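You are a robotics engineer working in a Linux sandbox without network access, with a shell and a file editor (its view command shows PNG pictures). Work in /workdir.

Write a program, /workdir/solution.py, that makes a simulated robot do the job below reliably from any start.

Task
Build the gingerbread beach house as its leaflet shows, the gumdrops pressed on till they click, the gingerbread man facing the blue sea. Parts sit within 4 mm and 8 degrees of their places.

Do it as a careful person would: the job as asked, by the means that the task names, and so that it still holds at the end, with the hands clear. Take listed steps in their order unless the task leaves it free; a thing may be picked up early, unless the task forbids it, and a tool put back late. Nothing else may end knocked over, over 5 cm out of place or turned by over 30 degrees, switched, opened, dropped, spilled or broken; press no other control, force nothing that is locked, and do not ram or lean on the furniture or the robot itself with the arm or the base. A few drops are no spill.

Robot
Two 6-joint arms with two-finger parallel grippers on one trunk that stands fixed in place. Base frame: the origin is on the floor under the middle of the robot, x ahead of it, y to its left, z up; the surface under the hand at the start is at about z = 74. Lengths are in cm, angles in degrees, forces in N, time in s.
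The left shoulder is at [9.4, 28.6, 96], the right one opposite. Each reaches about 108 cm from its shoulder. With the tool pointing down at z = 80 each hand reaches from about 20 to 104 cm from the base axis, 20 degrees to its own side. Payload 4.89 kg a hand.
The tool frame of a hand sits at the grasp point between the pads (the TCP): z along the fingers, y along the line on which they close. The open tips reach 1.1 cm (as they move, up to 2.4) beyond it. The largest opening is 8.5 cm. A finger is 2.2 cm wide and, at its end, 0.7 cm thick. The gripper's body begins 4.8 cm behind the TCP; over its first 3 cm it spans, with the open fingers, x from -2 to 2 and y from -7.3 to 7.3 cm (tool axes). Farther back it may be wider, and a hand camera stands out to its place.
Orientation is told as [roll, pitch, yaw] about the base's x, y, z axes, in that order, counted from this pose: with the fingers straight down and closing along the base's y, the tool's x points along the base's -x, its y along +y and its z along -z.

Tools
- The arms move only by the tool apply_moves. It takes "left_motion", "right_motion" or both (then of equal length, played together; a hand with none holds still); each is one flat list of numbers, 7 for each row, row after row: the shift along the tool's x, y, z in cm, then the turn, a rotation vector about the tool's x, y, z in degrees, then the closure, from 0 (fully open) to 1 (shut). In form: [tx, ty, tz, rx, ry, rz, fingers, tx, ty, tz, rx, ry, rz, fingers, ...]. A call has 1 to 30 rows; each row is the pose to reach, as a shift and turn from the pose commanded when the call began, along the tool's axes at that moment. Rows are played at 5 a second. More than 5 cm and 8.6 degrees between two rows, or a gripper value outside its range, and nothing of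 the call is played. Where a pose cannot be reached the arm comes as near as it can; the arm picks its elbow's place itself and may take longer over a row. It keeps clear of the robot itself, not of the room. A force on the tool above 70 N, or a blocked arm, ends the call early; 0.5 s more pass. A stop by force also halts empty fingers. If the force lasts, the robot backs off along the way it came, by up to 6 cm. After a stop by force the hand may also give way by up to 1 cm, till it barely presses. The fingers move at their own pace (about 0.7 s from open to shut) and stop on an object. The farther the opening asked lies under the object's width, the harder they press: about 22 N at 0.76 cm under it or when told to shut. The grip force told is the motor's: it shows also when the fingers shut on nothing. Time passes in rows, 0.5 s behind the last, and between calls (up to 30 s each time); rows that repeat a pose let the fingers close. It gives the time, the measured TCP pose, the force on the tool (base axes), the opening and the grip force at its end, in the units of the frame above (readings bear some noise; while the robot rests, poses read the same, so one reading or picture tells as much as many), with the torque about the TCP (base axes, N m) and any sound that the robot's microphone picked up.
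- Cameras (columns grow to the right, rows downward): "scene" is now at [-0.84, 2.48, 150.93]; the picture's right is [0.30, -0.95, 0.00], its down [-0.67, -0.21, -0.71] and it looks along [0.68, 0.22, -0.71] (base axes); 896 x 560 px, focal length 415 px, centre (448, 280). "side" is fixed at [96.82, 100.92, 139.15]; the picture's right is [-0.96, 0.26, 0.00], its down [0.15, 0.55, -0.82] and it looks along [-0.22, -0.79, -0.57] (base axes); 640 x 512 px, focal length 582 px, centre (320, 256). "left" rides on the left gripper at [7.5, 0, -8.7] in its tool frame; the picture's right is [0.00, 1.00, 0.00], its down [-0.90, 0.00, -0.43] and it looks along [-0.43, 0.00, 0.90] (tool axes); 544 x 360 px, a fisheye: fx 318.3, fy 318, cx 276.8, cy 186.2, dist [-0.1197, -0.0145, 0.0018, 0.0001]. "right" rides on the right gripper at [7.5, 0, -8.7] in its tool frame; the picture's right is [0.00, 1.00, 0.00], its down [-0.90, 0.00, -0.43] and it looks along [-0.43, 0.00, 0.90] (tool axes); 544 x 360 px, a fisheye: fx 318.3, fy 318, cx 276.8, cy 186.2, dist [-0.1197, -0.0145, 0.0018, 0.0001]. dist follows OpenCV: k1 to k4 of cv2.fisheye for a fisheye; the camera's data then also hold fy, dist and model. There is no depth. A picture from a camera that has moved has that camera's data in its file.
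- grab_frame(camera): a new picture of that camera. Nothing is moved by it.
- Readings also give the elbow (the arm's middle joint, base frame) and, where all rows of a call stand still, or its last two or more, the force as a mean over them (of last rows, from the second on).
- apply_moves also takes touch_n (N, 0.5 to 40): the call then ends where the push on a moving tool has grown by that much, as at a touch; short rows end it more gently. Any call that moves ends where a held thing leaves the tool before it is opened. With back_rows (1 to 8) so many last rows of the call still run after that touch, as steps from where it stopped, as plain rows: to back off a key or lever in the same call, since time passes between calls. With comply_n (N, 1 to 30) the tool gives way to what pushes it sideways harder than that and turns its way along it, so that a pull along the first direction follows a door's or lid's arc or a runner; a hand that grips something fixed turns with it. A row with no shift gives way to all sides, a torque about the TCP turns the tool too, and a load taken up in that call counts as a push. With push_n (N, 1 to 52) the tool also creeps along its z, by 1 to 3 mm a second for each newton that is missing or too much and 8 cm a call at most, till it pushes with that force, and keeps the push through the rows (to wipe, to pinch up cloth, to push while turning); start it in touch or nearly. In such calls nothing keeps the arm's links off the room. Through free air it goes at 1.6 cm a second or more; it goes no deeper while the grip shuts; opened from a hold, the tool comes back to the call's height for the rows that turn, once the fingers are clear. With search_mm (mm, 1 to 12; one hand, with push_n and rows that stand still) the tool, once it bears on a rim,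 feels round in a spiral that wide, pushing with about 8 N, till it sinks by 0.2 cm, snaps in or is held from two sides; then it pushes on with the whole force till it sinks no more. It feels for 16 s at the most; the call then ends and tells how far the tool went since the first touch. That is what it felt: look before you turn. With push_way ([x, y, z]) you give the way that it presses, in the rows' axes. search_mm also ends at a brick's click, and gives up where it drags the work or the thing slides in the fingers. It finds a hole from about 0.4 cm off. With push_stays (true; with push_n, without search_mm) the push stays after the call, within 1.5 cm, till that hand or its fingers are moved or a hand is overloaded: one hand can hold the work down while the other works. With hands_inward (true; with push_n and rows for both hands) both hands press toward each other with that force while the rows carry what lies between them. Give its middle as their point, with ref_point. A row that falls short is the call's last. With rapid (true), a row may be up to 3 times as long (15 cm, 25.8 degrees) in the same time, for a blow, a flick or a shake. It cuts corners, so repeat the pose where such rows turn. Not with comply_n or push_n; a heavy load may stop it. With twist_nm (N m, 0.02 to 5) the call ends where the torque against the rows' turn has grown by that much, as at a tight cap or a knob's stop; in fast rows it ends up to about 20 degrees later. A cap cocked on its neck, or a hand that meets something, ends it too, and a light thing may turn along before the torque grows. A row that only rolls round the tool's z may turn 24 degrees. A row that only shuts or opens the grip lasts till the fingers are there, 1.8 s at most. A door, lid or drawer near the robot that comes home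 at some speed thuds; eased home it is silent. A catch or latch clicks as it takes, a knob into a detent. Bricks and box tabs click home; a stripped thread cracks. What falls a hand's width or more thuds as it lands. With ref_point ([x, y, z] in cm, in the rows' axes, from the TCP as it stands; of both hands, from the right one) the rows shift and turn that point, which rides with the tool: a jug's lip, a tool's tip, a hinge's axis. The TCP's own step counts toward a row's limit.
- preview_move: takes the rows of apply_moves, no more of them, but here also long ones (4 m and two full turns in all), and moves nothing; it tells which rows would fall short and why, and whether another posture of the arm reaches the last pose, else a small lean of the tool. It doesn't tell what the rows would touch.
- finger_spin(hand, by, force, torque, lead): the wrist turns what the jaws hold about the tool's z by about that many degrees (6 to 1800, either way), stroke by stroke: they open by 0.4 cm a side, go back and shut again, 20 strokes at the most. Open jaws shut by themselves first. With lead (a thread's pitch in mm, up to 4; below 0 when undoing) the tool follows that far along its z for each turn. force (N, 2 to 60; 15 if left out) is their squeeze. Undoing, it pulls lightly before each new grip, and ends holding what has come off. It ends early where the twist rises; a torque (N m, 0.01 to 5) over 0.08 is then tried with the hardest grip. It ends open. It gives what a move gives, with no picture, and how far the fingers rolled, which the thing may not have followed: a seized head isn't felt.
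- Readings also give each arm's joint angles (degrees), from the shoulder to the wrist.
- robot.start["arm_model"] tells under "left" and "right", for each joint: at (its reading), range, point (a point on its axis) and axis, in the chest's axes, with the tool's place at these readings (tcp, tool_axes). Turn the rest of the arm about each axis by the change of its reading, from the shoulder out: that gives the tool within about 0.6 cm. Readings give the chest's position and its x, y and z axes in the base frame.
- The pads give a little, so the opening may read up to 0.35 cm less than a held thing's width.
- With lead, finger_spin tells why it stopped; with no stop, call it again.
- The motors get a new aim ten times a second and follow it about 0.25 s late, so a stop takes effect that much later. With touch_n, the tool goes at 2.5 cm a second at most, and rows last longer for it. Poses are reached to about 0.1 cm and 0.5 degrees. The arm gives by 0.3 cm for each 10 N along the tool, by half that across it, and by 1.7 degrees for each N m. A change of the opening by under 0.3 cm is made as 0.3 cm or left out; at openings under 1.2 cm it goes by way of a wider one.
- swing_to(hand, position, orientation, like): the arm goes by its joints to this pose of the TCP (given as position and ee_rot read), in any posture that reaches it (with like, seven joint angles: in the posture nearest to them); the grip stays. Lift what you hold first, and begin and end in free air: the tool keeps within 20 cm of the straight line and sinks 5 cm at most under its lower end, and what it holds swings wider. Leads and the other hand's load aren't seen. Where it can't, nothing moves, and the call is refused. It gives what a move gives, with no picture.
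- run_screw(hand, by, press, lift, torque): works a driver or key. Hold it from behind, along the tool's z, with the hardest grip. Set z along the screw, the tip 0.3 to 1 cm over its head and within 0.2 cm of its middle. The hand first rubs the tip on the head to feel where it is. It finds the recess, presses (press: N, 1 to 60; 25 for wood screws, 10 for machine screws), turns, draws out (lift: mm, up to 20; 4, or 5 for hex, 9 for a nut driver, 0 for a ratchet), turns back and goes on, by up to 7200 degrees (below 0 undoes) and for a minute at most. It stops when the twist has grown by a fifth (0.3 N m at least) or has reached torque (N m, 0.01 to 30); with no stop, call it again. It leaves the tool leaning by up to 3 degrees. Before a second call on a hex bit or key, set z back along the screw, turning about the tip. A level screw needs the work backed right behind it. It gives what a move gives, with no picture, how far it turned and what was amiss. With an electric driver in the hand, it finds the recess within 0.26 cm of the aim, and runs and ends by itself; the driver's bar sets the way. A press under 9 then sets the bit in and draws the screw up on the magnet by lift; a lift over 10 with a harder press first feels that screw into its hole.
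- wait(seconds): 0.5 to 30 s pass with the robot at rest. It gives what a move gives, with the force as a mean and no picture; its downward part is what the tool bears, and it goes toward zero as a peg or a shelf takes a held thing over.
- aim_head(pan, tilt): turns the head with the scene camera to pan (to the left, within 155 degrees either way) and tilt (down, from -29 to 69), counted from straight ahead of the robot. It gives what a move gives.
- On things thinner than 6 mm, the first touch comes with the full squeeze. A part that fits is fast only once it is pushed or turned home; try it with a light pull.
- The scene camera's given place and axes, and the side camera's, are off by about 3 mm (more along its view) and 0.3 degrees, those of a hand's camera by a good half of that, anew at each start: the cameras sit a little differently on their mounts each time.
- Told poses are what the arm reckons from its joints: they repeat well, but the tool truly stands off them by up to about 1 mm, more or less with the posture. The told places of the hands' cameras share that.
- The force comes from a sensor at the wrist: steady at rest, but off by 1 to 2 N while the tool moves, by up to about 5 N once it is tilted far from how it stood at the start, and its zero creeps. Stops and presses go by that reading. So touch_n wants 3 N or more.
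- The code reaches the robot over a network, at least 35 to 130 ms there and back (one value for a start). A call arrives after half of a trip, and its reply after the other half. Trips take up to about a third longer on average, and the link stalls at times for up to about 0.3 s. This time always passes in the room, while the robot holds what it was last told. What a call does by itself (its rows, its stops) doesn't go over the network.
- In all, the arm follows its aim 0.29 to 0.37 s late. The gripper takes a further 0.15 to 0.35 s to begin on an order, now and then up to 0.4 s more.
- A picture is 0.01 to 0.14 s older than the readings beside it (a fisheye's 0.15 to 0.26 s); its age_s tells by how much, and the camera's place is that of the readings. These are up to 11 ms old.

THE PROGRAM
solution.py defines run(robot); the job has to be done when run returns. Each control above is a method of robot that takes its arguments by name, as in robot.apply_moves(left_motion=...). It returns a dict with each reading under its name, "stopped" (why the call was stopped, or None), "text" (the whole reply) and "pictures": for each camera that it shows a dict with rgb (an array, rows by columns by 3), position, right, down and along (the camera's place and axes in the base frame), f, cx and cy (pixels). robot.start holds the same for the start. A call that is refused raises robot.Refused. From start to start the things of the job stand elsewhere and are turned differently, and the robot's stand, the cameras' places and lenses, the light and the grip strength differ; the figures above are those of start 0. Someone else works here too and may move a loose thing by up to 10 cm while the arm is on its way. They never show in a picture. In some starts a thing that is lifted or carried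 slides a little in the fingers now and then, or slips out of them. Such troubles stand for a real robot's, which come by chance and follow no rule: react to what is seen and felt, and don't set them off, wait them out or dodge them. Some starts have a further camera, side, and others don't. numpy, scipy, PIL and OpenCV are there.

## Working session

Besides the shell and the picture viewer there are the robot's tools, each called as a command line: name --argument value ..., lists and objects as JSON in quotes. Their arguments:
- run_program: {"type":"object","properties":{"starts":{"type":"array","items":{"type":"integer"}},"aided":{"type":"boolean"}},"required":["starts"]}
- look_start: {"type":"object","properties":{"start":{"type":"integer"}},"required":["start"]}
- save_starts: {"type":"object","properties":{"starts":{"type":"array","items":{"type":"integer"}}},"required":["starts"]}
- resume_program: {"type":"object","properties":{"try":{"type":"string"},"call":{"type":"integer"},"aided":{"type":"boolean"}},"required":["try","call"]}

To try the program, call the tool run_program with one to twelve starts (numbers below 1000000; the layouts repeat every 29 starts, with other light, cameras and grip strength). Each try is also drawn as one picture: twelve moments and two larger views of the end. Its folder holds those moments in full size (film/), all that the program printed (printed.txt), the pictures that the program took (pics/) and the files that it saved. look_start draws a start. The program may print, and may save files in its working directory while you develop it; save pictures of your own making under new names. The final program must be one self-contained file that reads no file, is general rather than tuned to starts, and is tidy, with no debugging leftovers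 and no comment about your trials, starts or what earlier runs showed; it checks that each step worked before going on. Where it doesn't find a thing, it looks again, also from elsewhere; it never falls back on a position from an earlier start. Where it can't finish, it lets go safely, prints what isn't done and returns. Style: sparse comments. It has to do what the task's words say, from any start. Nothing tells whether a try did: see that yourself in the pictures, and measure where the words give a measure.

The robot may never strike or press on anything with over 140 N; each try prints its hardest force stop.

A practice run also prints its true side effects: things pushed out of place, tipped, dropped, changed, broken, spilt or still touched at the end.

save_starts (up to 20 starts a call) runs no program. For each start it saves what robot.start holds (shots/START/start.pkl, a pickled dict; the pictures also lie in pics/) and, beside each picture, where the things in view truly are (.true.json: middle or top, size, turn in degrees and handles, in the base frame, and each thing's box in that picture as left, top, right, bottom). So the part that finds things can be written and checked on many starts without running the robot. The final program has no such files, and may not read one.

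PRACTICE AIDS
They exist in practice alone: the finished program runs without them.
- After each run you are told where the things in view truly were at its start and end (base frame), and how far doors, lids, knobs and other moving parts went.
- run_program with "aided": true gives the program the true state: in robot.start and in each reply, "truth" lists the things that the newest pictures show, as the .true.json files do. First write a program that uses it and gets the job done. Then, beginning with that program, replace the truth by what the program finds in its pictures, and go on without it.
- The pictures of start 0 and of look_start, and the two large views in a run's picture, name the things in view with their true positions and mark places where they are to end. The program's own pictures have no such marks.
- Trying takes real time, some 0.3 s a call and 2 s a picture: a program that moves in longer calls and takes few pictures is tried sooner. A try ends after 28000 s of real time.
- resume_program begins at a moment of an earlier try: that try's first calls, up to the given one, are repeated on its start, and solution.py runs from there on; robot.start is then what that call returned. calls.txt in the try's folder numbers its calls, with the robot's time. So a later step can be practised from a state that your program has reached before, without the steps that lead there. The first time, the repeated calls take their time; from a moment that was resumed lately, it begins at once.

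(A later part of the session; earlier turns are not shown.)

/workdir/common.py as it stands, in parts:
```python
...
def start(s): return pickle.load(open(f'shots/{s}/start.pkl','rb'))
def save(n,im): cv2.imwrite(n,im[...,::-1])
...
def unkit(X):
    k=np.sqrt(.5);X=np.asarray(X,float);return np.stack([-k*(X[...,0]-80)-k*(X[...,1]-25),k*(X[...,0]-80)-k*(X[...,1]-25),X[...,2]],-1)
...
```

```bash
cd /workdir && ls && cat common.py && cat lib0.py && cat a4.py && cat a2.py
```

```text
a1.py
a2.py
a3.py
a4.py
a5.py
c004.npy
common.py
lib0.py
pics
runs
shots
solution.py
start0
v
import numpy as np, cv2, pickle, json, glob
def project(p,X):
    X=np.asarray(X,float)-np.asarray(p['position'])
    x=X@np.asarray(p['right']);y=X@np.asarray(p['down']);z=X@np.asarray(p['along'])
    if p.get('model')=='fisheye':
        r=np.hypot(x,y);t=np.arctan2(r,z);k=p['dist'];t2=t*t
        s=t*(1+t2*(k[0]+t2*(k[1]+t2*(k[2]+t2*k[3]))))/np.maximum(r,1e-9)
        return np.stack([p['f']*x*s+p['cx'],p['fy']*y*s+p['cy']],-1)
    return np.stack([p['f']*x/z+p['cx'],p['f']*y/z+p['cy']],-1)
def ortho(p,c,yaw,w,h,z,res):
    a=np.radians(yaw);u=np.array([np.cos(a),np.sin(a),0]);v=np.array([-np.sin(a),np.cos(a),0])
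    i,j=np.meshgrid(np.arange(int(w*res)),np.arange(int(h*res)))
    X=np.array([c[0],c[1],z])+((i+.5)/res-w/2)[...,None]*u+(h/2-(j+.5)/res)[...,None]*v
    m=project(p,X).astype(np.float32)
    return cv2.remap(p['rgb'],m[...,0],m[...,1],cv2.INTER_CUBIC)
def start(s): return pickle.load(open(f'shots/{s}/start.pkl','rb'))
def save(n,im): cv2.imwrite(n,im[...,::-1])
from scipy.spatial.transform import Rotation as Rot
R0=np.diag([-1.,1,-1])
def rot(v): return Rot.from_rotvec(np.asarray(v,float),degrees=True).as_matrix()
def rotvec(R): return Rot.from_matrix(R).as_rotvec(degrees=True)
def rz(a): return rot([0,0,a])
def tool(yaw,tilt=0): return rz(yaw)@rot([0,-tilt,0])@R0
def kit(u,v,z):
    k=np.sqrt(.5);return np.array([80-k*u+k*v,25-k*u-k*v,z])
def unkit(X):
    k=np.sqrt(.5);X=np.asarray(X,float);return np.stack([-k*(X[...,0]-80)-k*(X[...,1]-25),k*(X[...,0]-80)-k*(X[...,1]-25),X[...,2]],-1)
def camR(p):
    M=np.stack([p['right'],p['down'],p['along']],1);U,_,V=np.linalg.svd(M);return U@V
def plane(p,o,a,b,w,h,res):
    i,j=np.meshgrid(np.arange(int(w*res)),np.arange(int(h*res)))
    X=np.asarray(o,float)+((i+.5)/res-w/2)[...,None]*np.asarray(a)+(h/2-(j+.5)/res)[...,None]*np.asarray(b)
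    m=project(p,X).astype(np.float32)
    return cv2.remap(np.ascontiguousarray(p['rgb']),m[...,0],m[...,1],cv2.INTER_CUBIC)
def grid(im,w,h,res,step=1.0):
    im=im.copy();o=im.copy()
    for x in np.arange(-np.floor(w/2/step)*step,w/2,step):
        c=int(round((x+w/2)*res));cv2.line(o,(c,0),(c,im.shape[0]),(0,255,255),1);cv2.putText(im,f'{x:g}',(c+2,12),0,.4,(255,0,255),1)
    for y in np.arange(-np.floor(h/2/step)*step,h/2,step):
        c=int(round((h/2-y)*res));cv2.line(o,(0,c),(im.shape[1],c),(0,255,255),1);cv2.putText(im,f'{y:g}',(2,c-2),0,.4,(255,0,255),1)
    return cv2.addWeighted(im,.7,o,.3,0)
def corr(p,c):
    R=camR(p);q=dict(p);q['position']=p['position']+R@c[:3];R=R@rot(c[3:6]);q['right'],q['down'],q['along']=R.T;return q
U=kit(1,0,0)-kit(0,0,0);V=kit(0,1,0)-kit(0,0,0);Z=np.array([0,0,1.])
import time, numpy as np, cv2, pickle
from scipy.spatial.transform import Rotation as Rot
LOG=open('log.txt','w')
R0=np.diag([-1.,1,-1])
def rot(v): return Rot.from_rotvec(np.asarray(v,float),degrees=True).as_matrix()
def rotvec(R): return Rot.from_matrix(R).as_rotvec(degrees=True)
def rz(a): return rot([0,0,a])
def tool(yaw,tilt=0):
    return rz(yaw)@rot([0,-tilt,0])@R0
class Arm:
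    def __init__(s,robot,side='left'):
        s.r=robot;s.side=side;s.g=0;s.take(robot.start);s.p,s.R=s.mp,s.mR
    def take(s,o):
        s.o=o;s.mp=np.array(o[s.side+'_position']);s.mR=Rot.from_euler('xyz',o[s.side+'_ee_rot'],degrees=True).as_matrix()@R0
    def go(s,p=None,R=None,g=None,step=4.5,hold=0,**kw):
        p=s.p if p is None else np.array(p,float);R=s.R if R is None else R;g=s.g if g is None else g
        d=s.R.T@(p-s.p);w=rotvec(s.R.T@R)
        n=max(1,int(np.ceil(max(np.linalg.norm(d)/step,np.linalg.norm(w)/8))))
        rows=[[*(d*i/n),*(w*i/n),g] for i in range(1,n+1)]+[[*d,*w,g]]*hold
        t0=time.time();o=s.r.apply_moves(**{s.side+'_motion':[float(x) for r in rows for x in r]},**kw)
        s.take(o);s.g=g
        if o['stopped'] or np.linalg.norm(s.mp-p)>.25: s.p,s.R=s.mp,s.mR
        else: s.p,s.R=p,R
        LOG.write(' '.join(map(str,['go',np.round(p,2),'->',s.mp,np.round(rotvec(s.mR@R.T),1),o['stopped'],o[s.side+'_force'],o[s.side+'_wrist_torque'],o[s.side+'_grip_width'],o[s.side+'_finger_force'],o['clock'],round(time.time()-t0,1),{k:v for k,v in o.items() if 'sound' in k or 'hear' in k or 'mic' in k}]))+'\n');LOG.flush()
        return o
def kit(u,v,z):
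    k=np.sqrt(.5);return np.array([80-k*u+k*v,25-k*u-k*v,z])
from common import *
def ik(p,R,B=np.array([6,42,96.]),off=-13.39):
    z=R[:,2];d=p-24.21*z-B;rho=np.hypot(*d[:2]);phi=np.arctan2(d[1],d[0])-np.arcsin(off/rho)
    a1=np.array([-np.sin(phi),np.cos(phi),0]);r=np.array([np.cos(phi),np.sin(phi),0])
    a5=np.cross(z,a1);a5/=np.linalg.norm(a5);w=d-9.97*a5
    D=np.hypot(w@r,w[2]);q6=np.degrees(np.arctan2(-np.cross(-a5,R[:,0])@z,-a5@R[:,0]))
    return D,q6
print(ik(np.array([62,25,100.]),tool(-45)), ik(kit(-6,8,88),tool(-45,-15)))
for s in range(29):
    T=[t for f in glob.glob(f'shots/{s}/pics/*.true.json') for t in json.load(open(f))['things'] if 'deck' in t['name']][0]
    c=np.array(T['centre']);c[2]=75.75;out=[]
    for k in range(4):
        y=(T['yaw']+90*k+180)%360-180
        for t in range(0,70,2):
            R=tool(y,t);p=c+[0,0,0]-R[:,2]*2.43-R[:,0]*1.1+ np.array([np.cos(np.radians(y)),np.sin(np.radians(y)),0])*0
            D,q=ik(p,R)
            if D<80.7: out.append((y,k%2,t,round(q)));break
    print(s,c[:2],T['yaw'],out)
for nm,c,ys in [('gable1',kit(-28.25,.7,83.3),(45,-135)),('gable2',kit(-28.25,-3.9,83.3),(45,-135)),('wall',kit(-28.25,-8.5,79.3),(45,-135)),('hole',kit(-11.3,13.9,78),(-45,-20,0)),('holeup',kit(-11.3,13.9,83),(-45,-20,0)),('gableP',kit(-5.6,12.2,90),(45,-135)),('wallP',kit(-8.8,9.4,90),(-45,))]:
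    for y in ys:
        print(nm,y,[(t,*np.round(ik(c-tool(y,t)[:,2]*2.4,tool(y,t)),1).tolist()) for t in (0,10,20,30,40,50)])
from common import *
from scipy.optimize import least_squares
from scipy import ndimage as ni
P=pickle.load(open('runs/004_start3/P.pkl','rb'))[:13]
F=np.array([(-10.05,5.6),(1.3,5.6),(-10.05,-3.35),(1.3,-3.35),(8.15,3.7),(8.9,-3.25),(5.15,-5.65)])+[-1,8]
X0=np.array([kit(u,v,76.9) for u,v in F])
def corr(p,c):
    R=camR(p);q=dict(p);q['position']=p['position']+R@c[:3];R=R@rot(c[3:6]);q['right'],q['down'],q['along']=R.T;return q
def obs(X,c):
    O=[]
    for i,(p,*_) in enumerate(P):
        q=corr(p,c)
        for j,x in enumerate(X):
            px=project(q,x)
            if not(15<px[0]<529 and 12<px[1]<348): continue
            im=ortho(q,x,-135,3.6,3.6,x[2],40).astype(float).sum(2)
            bg=np.percentile(im,70);fg=np.percentile(im,4)
            m=im<(bg+fg)/2
            lab,n=ni.label(m);k=lab[72,72]
            if k==0: continue
            m=lab==k
            if m[0].any() or m[-1].any() or m[:,0].any() or m[:,-1].any(): continue
            yy,xx=np.nonzero(m);d=np.array([(xx.mean()+.5)/40-1.8,1.8-(yy.mean()+.5)/40])
            y=x+kit(*d,0)-kit(0,0,0)
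            O.append((i,j,project(q,y),m.sum()/1600,xx.std()/40,yy.std()/40))
    return O
X=X0;c=np.zeros(6)
for it in range(3):
    O=obs(X,c)
    def f(a):
        X=np.c_[a[7:].reshape(-1,2),np.full(7,a[6])];Q=[corr(p[0],a[:6]) for p in P]
        return np.concatenate([project(Q[i],X[j])-px for i,j,px,*_ in O])
    s=least_squares(f,np.r_[c,X[0,2],X[:,:2].ravel()],loss='soft_l1')
    a=s.x;c=a[:6];X=np.c_[a[7:].reshape(-1,2),np.full(7,a[6])]
    print(np.round(c,3),a[6],s.fun.std())
print(np.round(unkit(X),3))
print(np.round(np.sqrt(np.diag(np.linalg.inv(s.jac.T@s.jac)))[:9],3))
r=s.fun.reshape(-1,2)
for i in range(len(P)):
    m=[k for k,o in enumerate(O) if o[0]==i]
    if m: print(i,len(m),np.round(r[m].mean(0),2),np.round(r[m].std(0),2))
for j in range(7):
    A=np.array([o[3:] for o in O if o[1]==j]);m=np.median(A,0);print(j,np.round([2*np.sqrt(m[0]/np.pi),m[1]*12**.5,m[2]*12**.5],3))
np.save('c004.npy',c)
```

View /workdir/start0/pics/000_scene.png

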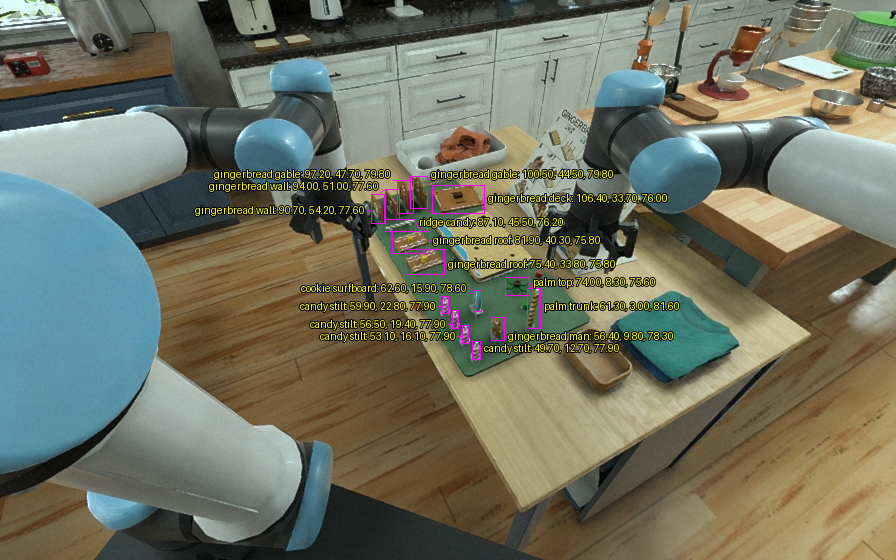

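```bash
cd /workdir && ls runs runs/* v | head -100 && python3 -c "
from common import *
P=pickle.load(open('runs/004_start3/P.pkl','rb'))
ims=[P[i][0]['rgb'] for i in (0,19,22,25,28,31,34,37,40)]
save('v/m.png',np.vstack([np.hstack(ims[i*3:i*3+3]) for i in range(3)]))
for i in (0,19,22,25,28,31,34,37,40): print(i,np.round(unkit(P[i][2]),1))
"; cat shots/3/pics/*scene.true.json | python3 -c "
import json,sys
d=json.load(sys.stdin)
print(d.keys())
for t in d['things']: print(t)
"
```

```text
runs:
003_start0
004_start3
005_start3
006_start3
007_start2
007_start3
007_start4

runs/003_start0:
P.pkl
calls.txt
film
film.png
pics
printed.txt
solution.py

runs/004_start3:
P.pkl
calls.txt
film
film.png
log.txt
pics
printed.txt
solution.py

runs/005_start3:
calls.txt
film
film.png
log.txt
pics
printed.txt
solution.py

runs/006_start3:
P.pkl
calls.txt
film
film.png
log.txt
pics
printed.txt
solution.py

runs/007_start2:
calls.txt
film
film.png
log.txt
pics
printed.txt
solution.py

runs/007_start3:
calls.txt
film
film.png
log.txt
pics
printed.txt
solution.py

runs/007_start4:
calls.txt
film
film.png
log.txt
pics
printed.txt
solution.py

v:
a.png
b.png
c.png
o0.png
o1.png
side0.png
side1.png
side2.png
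side3.png
side4.png
0 [-0.  8. 92.]
19 [-28.3 -19.9  89.6]
22 [-26.   -6.   89.8]
25 [-15.1 -12.2  89.7]
28 [-10.1  -9.1  79.7]
31 [-23.7  12.1  86. ]
34 [ 21.9 -19.5  77.7]
37 [18.1 -0.7 95.8]
40 [18.3 -0.7 95.5]
dict_keys(['time_s', 'things'])
{'name': 'candy stilt', 'centre': [59.9, 22.8, 77.9], 'size': [1.4, 1.4, 6.0], 'yaw': -135.0, 'tilt': 0, 'foot_top_z': [74.9, 80.9], 'box': [421, 304, 428, 323]}
{'name': 'candy stilt', 'centre': [56.5, 19.4, 77.9], 'size': [1.4, 1.4, 6.0], 'yaw': -135.0, 'tilt': 0, 'foot_top_z': [74.9, 80.9], 'box': [432, 319, 439, 339]}
{'name': 'candy stilt', 'centre': [53.1, 16.1, 77.9], 'size': [1.4, 1.4, 6.0], 'yaw': -135.0, 'tilt': 0, 'foot_top_z': [74.9, 80.9], 'box': [444, 336, 451, 355]}
{'name': 'candy stilt', 'centre': [49.7, 12.7, 77.9], 'size': [1.4, 1.4, 6.0], 'yaw': -135.0, 'tilt': 0, 'foot_top_z': [74.9, 80.9], 'box': [456, 353, 464, 372]}
{'name': 'gingerbread deck', 'centre': [106.3, 36.5, 76.0], 'size': [14.0, 11.6, 2.2], 'yaw': -135.0, 'tilt': 0, 'foot_top_z': [74.9, 77.1], 'box': [399, 178, 455, 214]}
{'name': 'gingerbread gable', 'centre': [100.5, 44.5, 79.8], 'size': [11.6, 0.6, 9.5], 'yaw': -135.0, 'tilt': 0, 'foot_top_z': [75.1, 84.6], 'box': [382, 173, 402, 208]}
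{'name': 'gingerbread wall', 'centre': [94.0, 51.0, 77.6], 'size': [8.4, 0.6, 5.5], 'yaw': -135.0, 'tilt': 0, 'foot_top_z': [74.9, 80.4], 'box': [354, 189, 371, 221]}
{'name': 'gingerbread roof', 'centre': [81.9, 40.3, 75.8], 'size': [5.9, 8.8, 1.9], 'yaw': -135.0, 'tilt': 0, 'foot_top_z': [74.9, 76.8], 'box': [364, 233, 405, 259]}
{'name': 'gingerbread gable', 'centre': [97.2, 47.7, 79.8], 'size': [11.6, 0.6, 9.5], 'yaw': -135.0, 'tilt': 0, 'foot_top_z': [75.1, 84.6], 'box': [367, 178, 386, 213]}
{'name': 'gingerbread wall', 'centre': [90.7, 54.2, 77.6], 'size': [8.4, 0.6, 5.5], 'yaw': -135.0, 'tilt': 0, 'foot_top_z': [74.9, 80.4], 'box': [339, 193, 355, 226]}
{'name': 'gingerbread roof', 'centre': [75.4, 33.8, 75.8], 'size': [5.9, 8.8, 1.9], 'yaw': -135.0, 'tilt': 0, 'foot_top_z': [74.9, 76.8], 'box': [379, 253, 422, 281]}
{'name': 'ridge candy', 'centre': [87.1, 45.5, 76.2], 'size': [0.9, 8.8, 0.9], 'yaw': -135.0, 'tilt': 0, 'foot_top_z': [75.7, 76.6], 'box': [356, 221, 388, 234]}
{'name': 'palm trunk', 'centre': [61.3, 3.0, 81.6], 'size': [1.2, 1.2, 13.4], 'yaw': -135.0, 'tilt': 0, 'foot_top_z': [74.9, 88.3], 'box': [515, 292, 527, 336]}
{'name': 'palm top', 'centre': [68.0, 9.8, 75.6], 'size': [6.6, 5.7, 1.5], 'yaw': -135.0, 'tilt': 0, 'foot_top_z': [74.9, 76.4], 'box': [477, 298, 506, 317]}
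{'name': 'cookie surfboard', 'centre': [62.6, 15.9, 78.6], 'size': [2.6, 0.6, 7.5], 'yaw': -135.0, 'tilt': 0, 'foot_top_z': [74.9, 82.4], 'box': [455, 296, 464, 320]}
{'name': 'gingerbread man', 'centre': [56.4, 9.8, 78.3], 'size': [4.4, 0.6, 6.5], 'yaw': -135.0, 'tilt': 0, 'foot_top_z': [75.1, 81.6], 'box': [475, 326, 489, 350]}
```

View /workdir/v/m.png

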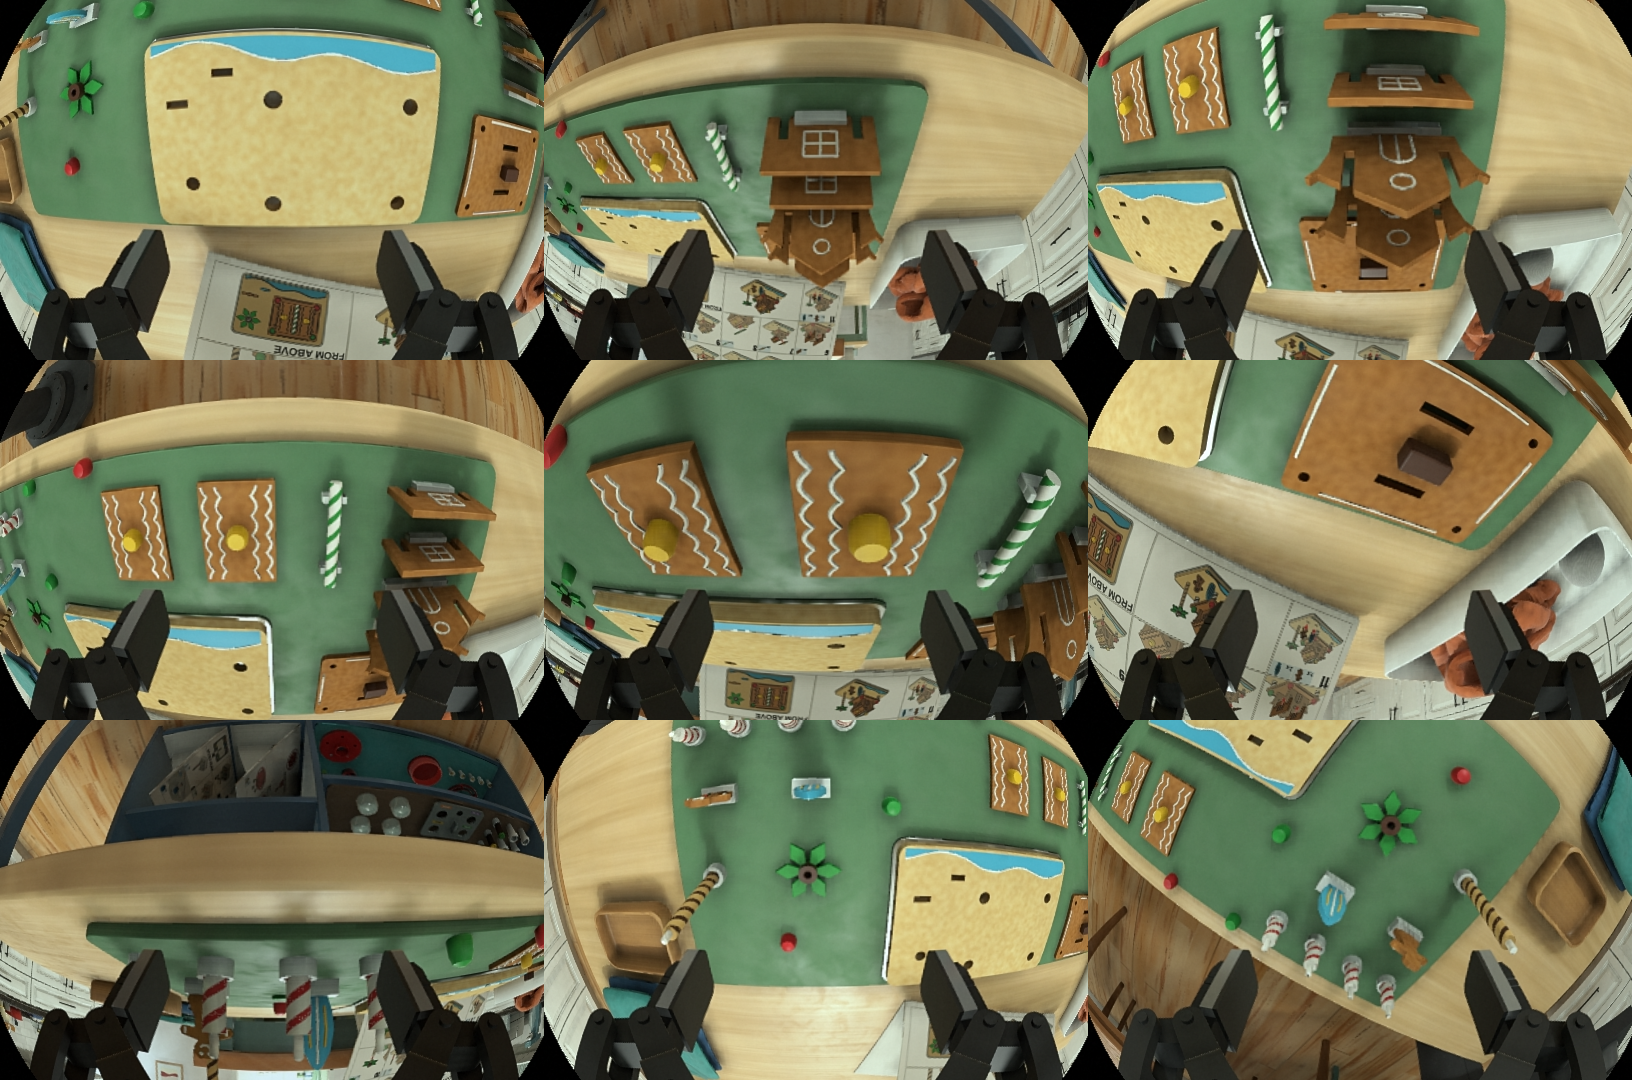

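```bash
cd /workdir && python3 -c "
from common import *
for s in list(range(0,31,2))+[58]:
    d=start(s);print(s,d['chest position'],d['left_position'],d['left_ee_rot'],d['right_position'],d['right_ee_rot'],d['head pan, tilt'],list(d['pictures']))
d=start(0);print([k for k in d]);print({k:v for k,v in d['pictures']['left'].items() if k!='rgb'});print(d['arm_model']['left'])
"; head -c 1500 runs/007_start3/log.txt; cat solution.py | tail -30
```

```text
0 [-0.0, 0.0, 95.99] [48.5, 39.0, 102.01] [0.0, 0.1, 0.0] [55.97, -2.81, 102.43] [0.1, 0.1, 0.1] [17.7, 44.8] ['scene', 'right', 'left', 'side']
2 [0.01, -0.01, 96.01] [54.57, 38.54, 105.92] [-0.1, 0.1, 0.0] [59.64, -12.86, 104.35] [0.0, 0.0, -0.1] [12.5, 44.6] ['scene', 'right', 'left', 'side']
4 [0.0, 0.01, 96.0] [52.14, 52.21, 99.46] [0.0, 0.0, 0.0] [55.56, -7.48, 107.54] [0.0, 0.0, 0.1] [15.5, 44.3] ['scene', 'right', 'left', 'side']
6 [-0.0, 0.01, 96.02] [43.32, 46.18, 103.77] [0.0, 0.0, 0.0] [55.91, 3.33, 102.31] [0.0, 0.1, 0.1] [20.3, 43.3] ['scene', 'right', 'left', 'side']
8 [-0.0, 0.02, 96.0] [57.5, 52.0, 104.78] [-0.1, 0.0, -0.1] [55.75, -5.72, 101.87] [0.1, 0.1, -0.1] [11.5, 44.1] ['scene', 'right', 'left', 'side']
10 [0.0, 0.01, 96.0] [51.36, 36.49, 102.05] [0.0, 0.0, 0.0] [54.89, -11.23, 105.96] [0.0, 0.0, 0.0] [18.3, 44.6] ['scene', 'right', 'left', 'side']
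12 [-0.03, -0.01, 96.0] [52.36, 46.2, 99.2] [0.0, 0.0, 0.0] [55.75, -6.12, 102.84] [0.1, 0.0, 0.1] [20.6, 45.0] ['scene', 'right', 'left', 'side']
14 [-0.01, -0.0, 96.0] [57.16, 48.21, 105.16] [0.0, 0.1, 0.0] [56.03, -1.06, 104.26] [0.1, 0.0, 0.0] [12.6, 44.7] ['scene', 'right', 'left', 'side']
16 [0.0, 0.01, 96.01] [54.97, 55.41, 108.7] [0.0, 0.0, 0.0] [55.77, -5.67, 108.96] [0.1, 0.0, 0.0] [17.2, 45.3] ['scene', 'right', 'left', 'side']
18 [-0.0, -0.01, 96.0] [48.45, 47.73, 99.3] [0.0, 0.0, 0.0] [55.84, -5.05, 106.05] [0.1, 0.1, 0.0] [10.8, 47.0] ['scene', 'right', 'left', 'side']
20 [-0.0, -0.01, 95.99] [55.92, 43.22, 101.16] [0.0, 0.0, -0.1] [64.23, -7.82, 99.42] [0.0, -0.1, 0.1] [17.2, 47.0] ['scene', 'right', 'left', 'side']
22 [-0.0, 0.01, 96.01] [52.18, 39.97, 106.03] [-0.1, 0.0, 0.0] [55.97, -2.47, 106.59] [0.0, 0.0, 0.0] [9.4, 44.8] ['scene', 'right', 'left', 'side']
24 [0.01, 0.01, 96.01] [47.71, 48.67, 101.33] [0.0, 0.0, 0.0] [56.04, -1.22, 102.78] [0.0, 0.0, 0.0] [13.1, 44.7] ['scene', 'right', 'left', 'side']
26 [0.01, -0.01, 96.0] [48.17, 49.73, 109.16] [0.0, 0.0, 0.0] [56.04, -0.02, 108.89] [-0.1, 0.0, 0.2] [11.0, 45.3] ['scene', 'right', 'left', 'side']
28 [0.0, 0.0, 96.01] [57.56, 47.71, 108.65] [0.0, 0.0, 0.0] [55.69, -6.25, 101.92] [0.1, 0.0, 0.0] [19.0, 44.6] ['scene', 'right', 'left', 'side']
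30 [-0.01, -0.0, 96.0] [47.0, 37.23, 100.49] [0.0, 0.0, 0.0] [56.01, -0.65, 102.78] [0.0, 0.0, 0.0] [18.7, 45.6] ['scene', 'right', 'left', 'side']
58 [0.01, -0.01, 96.0] [54.74, 57.97, 104.37] [-0.1, 0.0, 0.1] [55.87, -3.88, 99.87] [0.0, 0.0, 0.0] [14.0, 44.2] ['scene', 'right', 'left', 'side']
['stopped', 'text', 'clock', 'left_position', 'left_ee_rot', 'left_force', 'left_wrist_torque', 'left_grip_width', 'left_finger_force', 'left_joint angles', 'left_elbow', 'right_position', 'right_ee_rot', 'right_force', 'right_wrist_torque', 'right_grip_width', 'right_finger_force', 'right_joint angles', 'right_elbow', 'chest position', 'chest axes', 'head pan, tilt', 'pictures', 'arm_model']
{'position': array([ 40.96,  39.02, 110.77]), 'right': array([-0.0014,  1.    , -0.0011]), 'down': array([0.9035, 0.0017, 0.4288]), 'along': array([ 4.288e-01, -3.000e-04, -9.035e-01]), 'f': 318.3, 'cx': 276.8, 'cy': 186.2, 'fy': 318.0, 'dist': array([-1.197e-01, -1.450e-02,  1.800e-03,  1.000e-04]), 'model': 'fisheye', 'age_s': 0.215}
{'at': [-14.28, -9.39, 0.0, 116.76, 107.3, 90.03, -14.26], 'range': [[-170.0, 170.0], [-95.0, 112.0], [0.0, 0.0], [2.0, 164.0], [-66.0, 273.0], [-170.0, 170.0], [-175.0, 175.0]], 'point': [[6.0, 42.0, 0.0], [9.4, 28.63, 0.0], [9.4, 28.63, 0.0], [-0.55, 39.61, 41.93], [35.71, 48.84, 30.23], [38.84, 36.53, 30.23], [48.52, 39.0, 20.22]], 'axis': [[0.0, 0.0, -1.0], [-0.2466, 0.9691, 0.0], [0.0, 0.0, 0.0], [-0.2466, 0.9691, 0.0], [0.2466, -0.9691, 0.0], [0.9691, 0.2466, -0.0012], [0.0013, -0.0003, 1.0]], 'slides': [False, False, False, False, False, False, False], 'tcp': [48.5, 39.0, 6.01], 'tool_axes': [[-1.0, -0.0002, 0.0013], [-0.0002, 1.0, 0.0003], [-0.0013, 0.0003, -1.0]]}
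Tue Dec 29 06:02:49 2026
go [ 40. -40. 110.] -> [ 39.96 -39.98 109.91] [ 0.2 -0.1  0. ] None [0.1, 0.1, -0.2] [-0.01, 0.03, 0.0] 8.53 0.0 2.8 2.5 {}
go [ 68.     9.8  103.13] -> [ 67.95   9.8  103.14] [-0.2 -0.1  0.1] None [-0.2, 0.5, -0.2] [-0.07, -0.02, 0.0] 3.05 0.1 6.4 3.2 {}
go [68.    9.8  83.13] -> [68.02  9.81 83.1 ] [-0.1 -0.   0.2] None [-0.6, -0.2, 0.1] [0.03, -0.07, 0.02] 3.05 0.0 9.4 3.1 {}
pic 1.0
go [68.    9.8  78.13] -> [68.    9.79 78.14] [-0.1 -0.   0.2] None [-0.3, -0.2, 0.1] [0.03, -0.05, 0.01] 3.05 0.1 12.2 2.4 {}
go [68.    9.8  78.13] -> [68.    9.79 78.14] [-0.1 -0.   0.2] None [-0.6, 0.1, 0.7] [-0.01, -0.08, 0.01] 1.4 34.7 14.1 5.0 {}
clock: 14.1
left_position: [68.0, 9.79, 78.14]
left_ee_rot: [-0.1, -0.1, -44.8]
left_force: [-0.6, 0.1, 0.7]
left_mean force: [-0.52, 0.12, 0.44]
left_wrist_torque: [-0.01, -0.08, 0.01]
left_grip_width: 1.4
left_finger_force: 34.7
left_joint angles: [16.3, 42.1, 0.0, 87.9, 130.1, 89.9, -28.5]
left_elbow: [33.21, 33.29, 127.51]
right_position: [39.98, -39.96, 109.92]
right_ee_rot: [0.0, -0.1, 0.0]
right_force: [-0.3, 0.2, -0.1]
right_mean force: [-0.17, 0.23, -0.19]
right_wrist_torque: [-0.03, -0.03, -0.01]
right_grip_width: 8.53
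right_finger_force: 0.1
right_joint angles: [-19.8, -25.0, 0.0, 115.6, 90.7, 90.0, -19.8]
right_elbow: [-10.6, -35.32, 134.49]
left joints allow a turn about the tool's z of: [140.0, -200.0]
chest position: [-0.02, 0.0, 96.0]
chest axes: [[1.0, 0.0, 0.0], [0.0, 1.0, 0.0], [0.0, 0.0, 1.0]]
head p        p=s.p if p is None else np.array(p,float);R=s.R if R is None else R;g=s.g if g is None else g
        d=s.R.T@(p-s.p);w=rotvec(s.R.T@R)
        n=max(1,int(np.ceil(max(np.linalg.norm(d)/step,np.linalg.norm(w)/8))))
        rows=[[*(d*i/n),*(w*i/n),g] for i in range(1,n+1)]+[[*d,*w,g]]*hold
        t0=time.time();o=s.r.apply_moves(**{s.side+'_motion':[float(x) for r in rows for x in r]},**kw)
        s.take(o);s.g=g
        if o['stopped'] or np.linalg.norm(s.mp-p)>.25: s.p,s.R=s.mp,s.mR
        else: s.p,s.R=p,R
        LOG.write(' '.join(map(str,['go',np.round(p,2),'->',s.mp,np.round(rotvec(s.mR@R.T),1),o['stopped'],o[s.side+'_force'],o[s.side+'_wrist_torque'],o[s.side+'_grip_width'],o[s.side+'_finger_force'],o['clock'],round(time.time()-t0,1),{k:v for k,v in o.items() if 'sound' in k or 'hear' in k or 'mic' in k}]))+'\n');LOG.flush()
        return o
def kit(u,v,z):
    k=np.sqrt(.5);return np.array([80-k*u+k*v,25-k*u-k*v,z])
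def run(robot):
    L=Arm(robot);Q=Arm(robot,'right')
    LOG.write(time.ctime()+'\n')
    def snap(c='left',tag=''):
        t=time.time();o=robot.grab_frame(camera=c);LOG.write(f'pic {time.time()-t:.1f}\n');return o
    def tip(c,y,t,g=None,**k):
        R=tool(y,t);return L.go(np.array(c)-2.43*R[:,2],R,g,**k)
    cl=lambda w:1-w/8.5
    top=[t for t in robot.start['truth'] if t['name']=='palm top'][0]
    mode={68.0:0,69.1:1,75.2:2}[top['centre'][0]]
    c=np.array([*top['centre'][:2],[75.7,75.7,75.4][mode]])
    Q.go([40,-40,110])
    tip(c+[0,0,25],-45,0,cl(3));tip(c+[0,0,5],-45,0,hold=2);snap()
    tip(c,-45,0,step=2,touch_n=6)
    o=tip(c,-45,0,[1,cl(1.25),cl(1.25)][mode],hold=3);LOG.write(o['text']+'\n');snap()
    o=tip(c+[0,0,5],-45,0);snap()
    o=tip(c+[0,0,.1],-45,0);o=L.go(g=cl(3),hold=2);tip(c+[0,0,8],-45,0)
    LOG.write(time.ctime()+'\n')
```

```bash
cd /workdir && df -h . | tail -1; ls runs/007_start3/pics runs/007_start3/film; cat runs/007_start3/pics/*1_left.json | head -c 900; echo; cat runs/007_start3/calls.txt; cat runs/007_start3/printed.txt | head -30; ls pics
```

```text
/dev/vda        252G  1.8G   80G   3% /
runs/007_start3/film:
00_0s.png
01_0s.png
02_6s.png
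03_6s.png
04_6s.png
05_12s.png
06_12s.png
07_18s.png
08_18s.png
09_18s.png
10_19s.png
11_19s.png

runs/007_start3/pics:
000_left.json
000_left.png
000_right.json
000_right.png
000_scene.json
000_scene.png
000_side.json
000_side.png
005_left.json
005_left.png
009_left.json
009_left.png
011_left.json
011_left.png
{"position": [62.71, 15.12, 91.87], "right": [0.705, 0.7092, -0.0034], "down": [0.6398, -0.6341, 0.4344], "along": [0.3059, -0.3083, -0.9007], "f": 318.3, "cx": 276.8, "cy": 186.2, "fy": 318.0, "dist": [-0.1197, -0.0145, 0.0018, 0.0001], "model": "fisheye", "age_s": 0.175}
1 2.8 s apply_moves
2 6.4 s apply_moves
3 9.4 s apply_moves
4 9.4 s grab_frame
5 12.2 s apply_moves
6 14.1 s apply_moves
7 14.2 s grab_frame
8 15.3 s apply_moves
9 15.4 s grab_frame
10 16.5 s apply_moves
11 18.3 s apply_moves
12 19.4 s apply_moves
```

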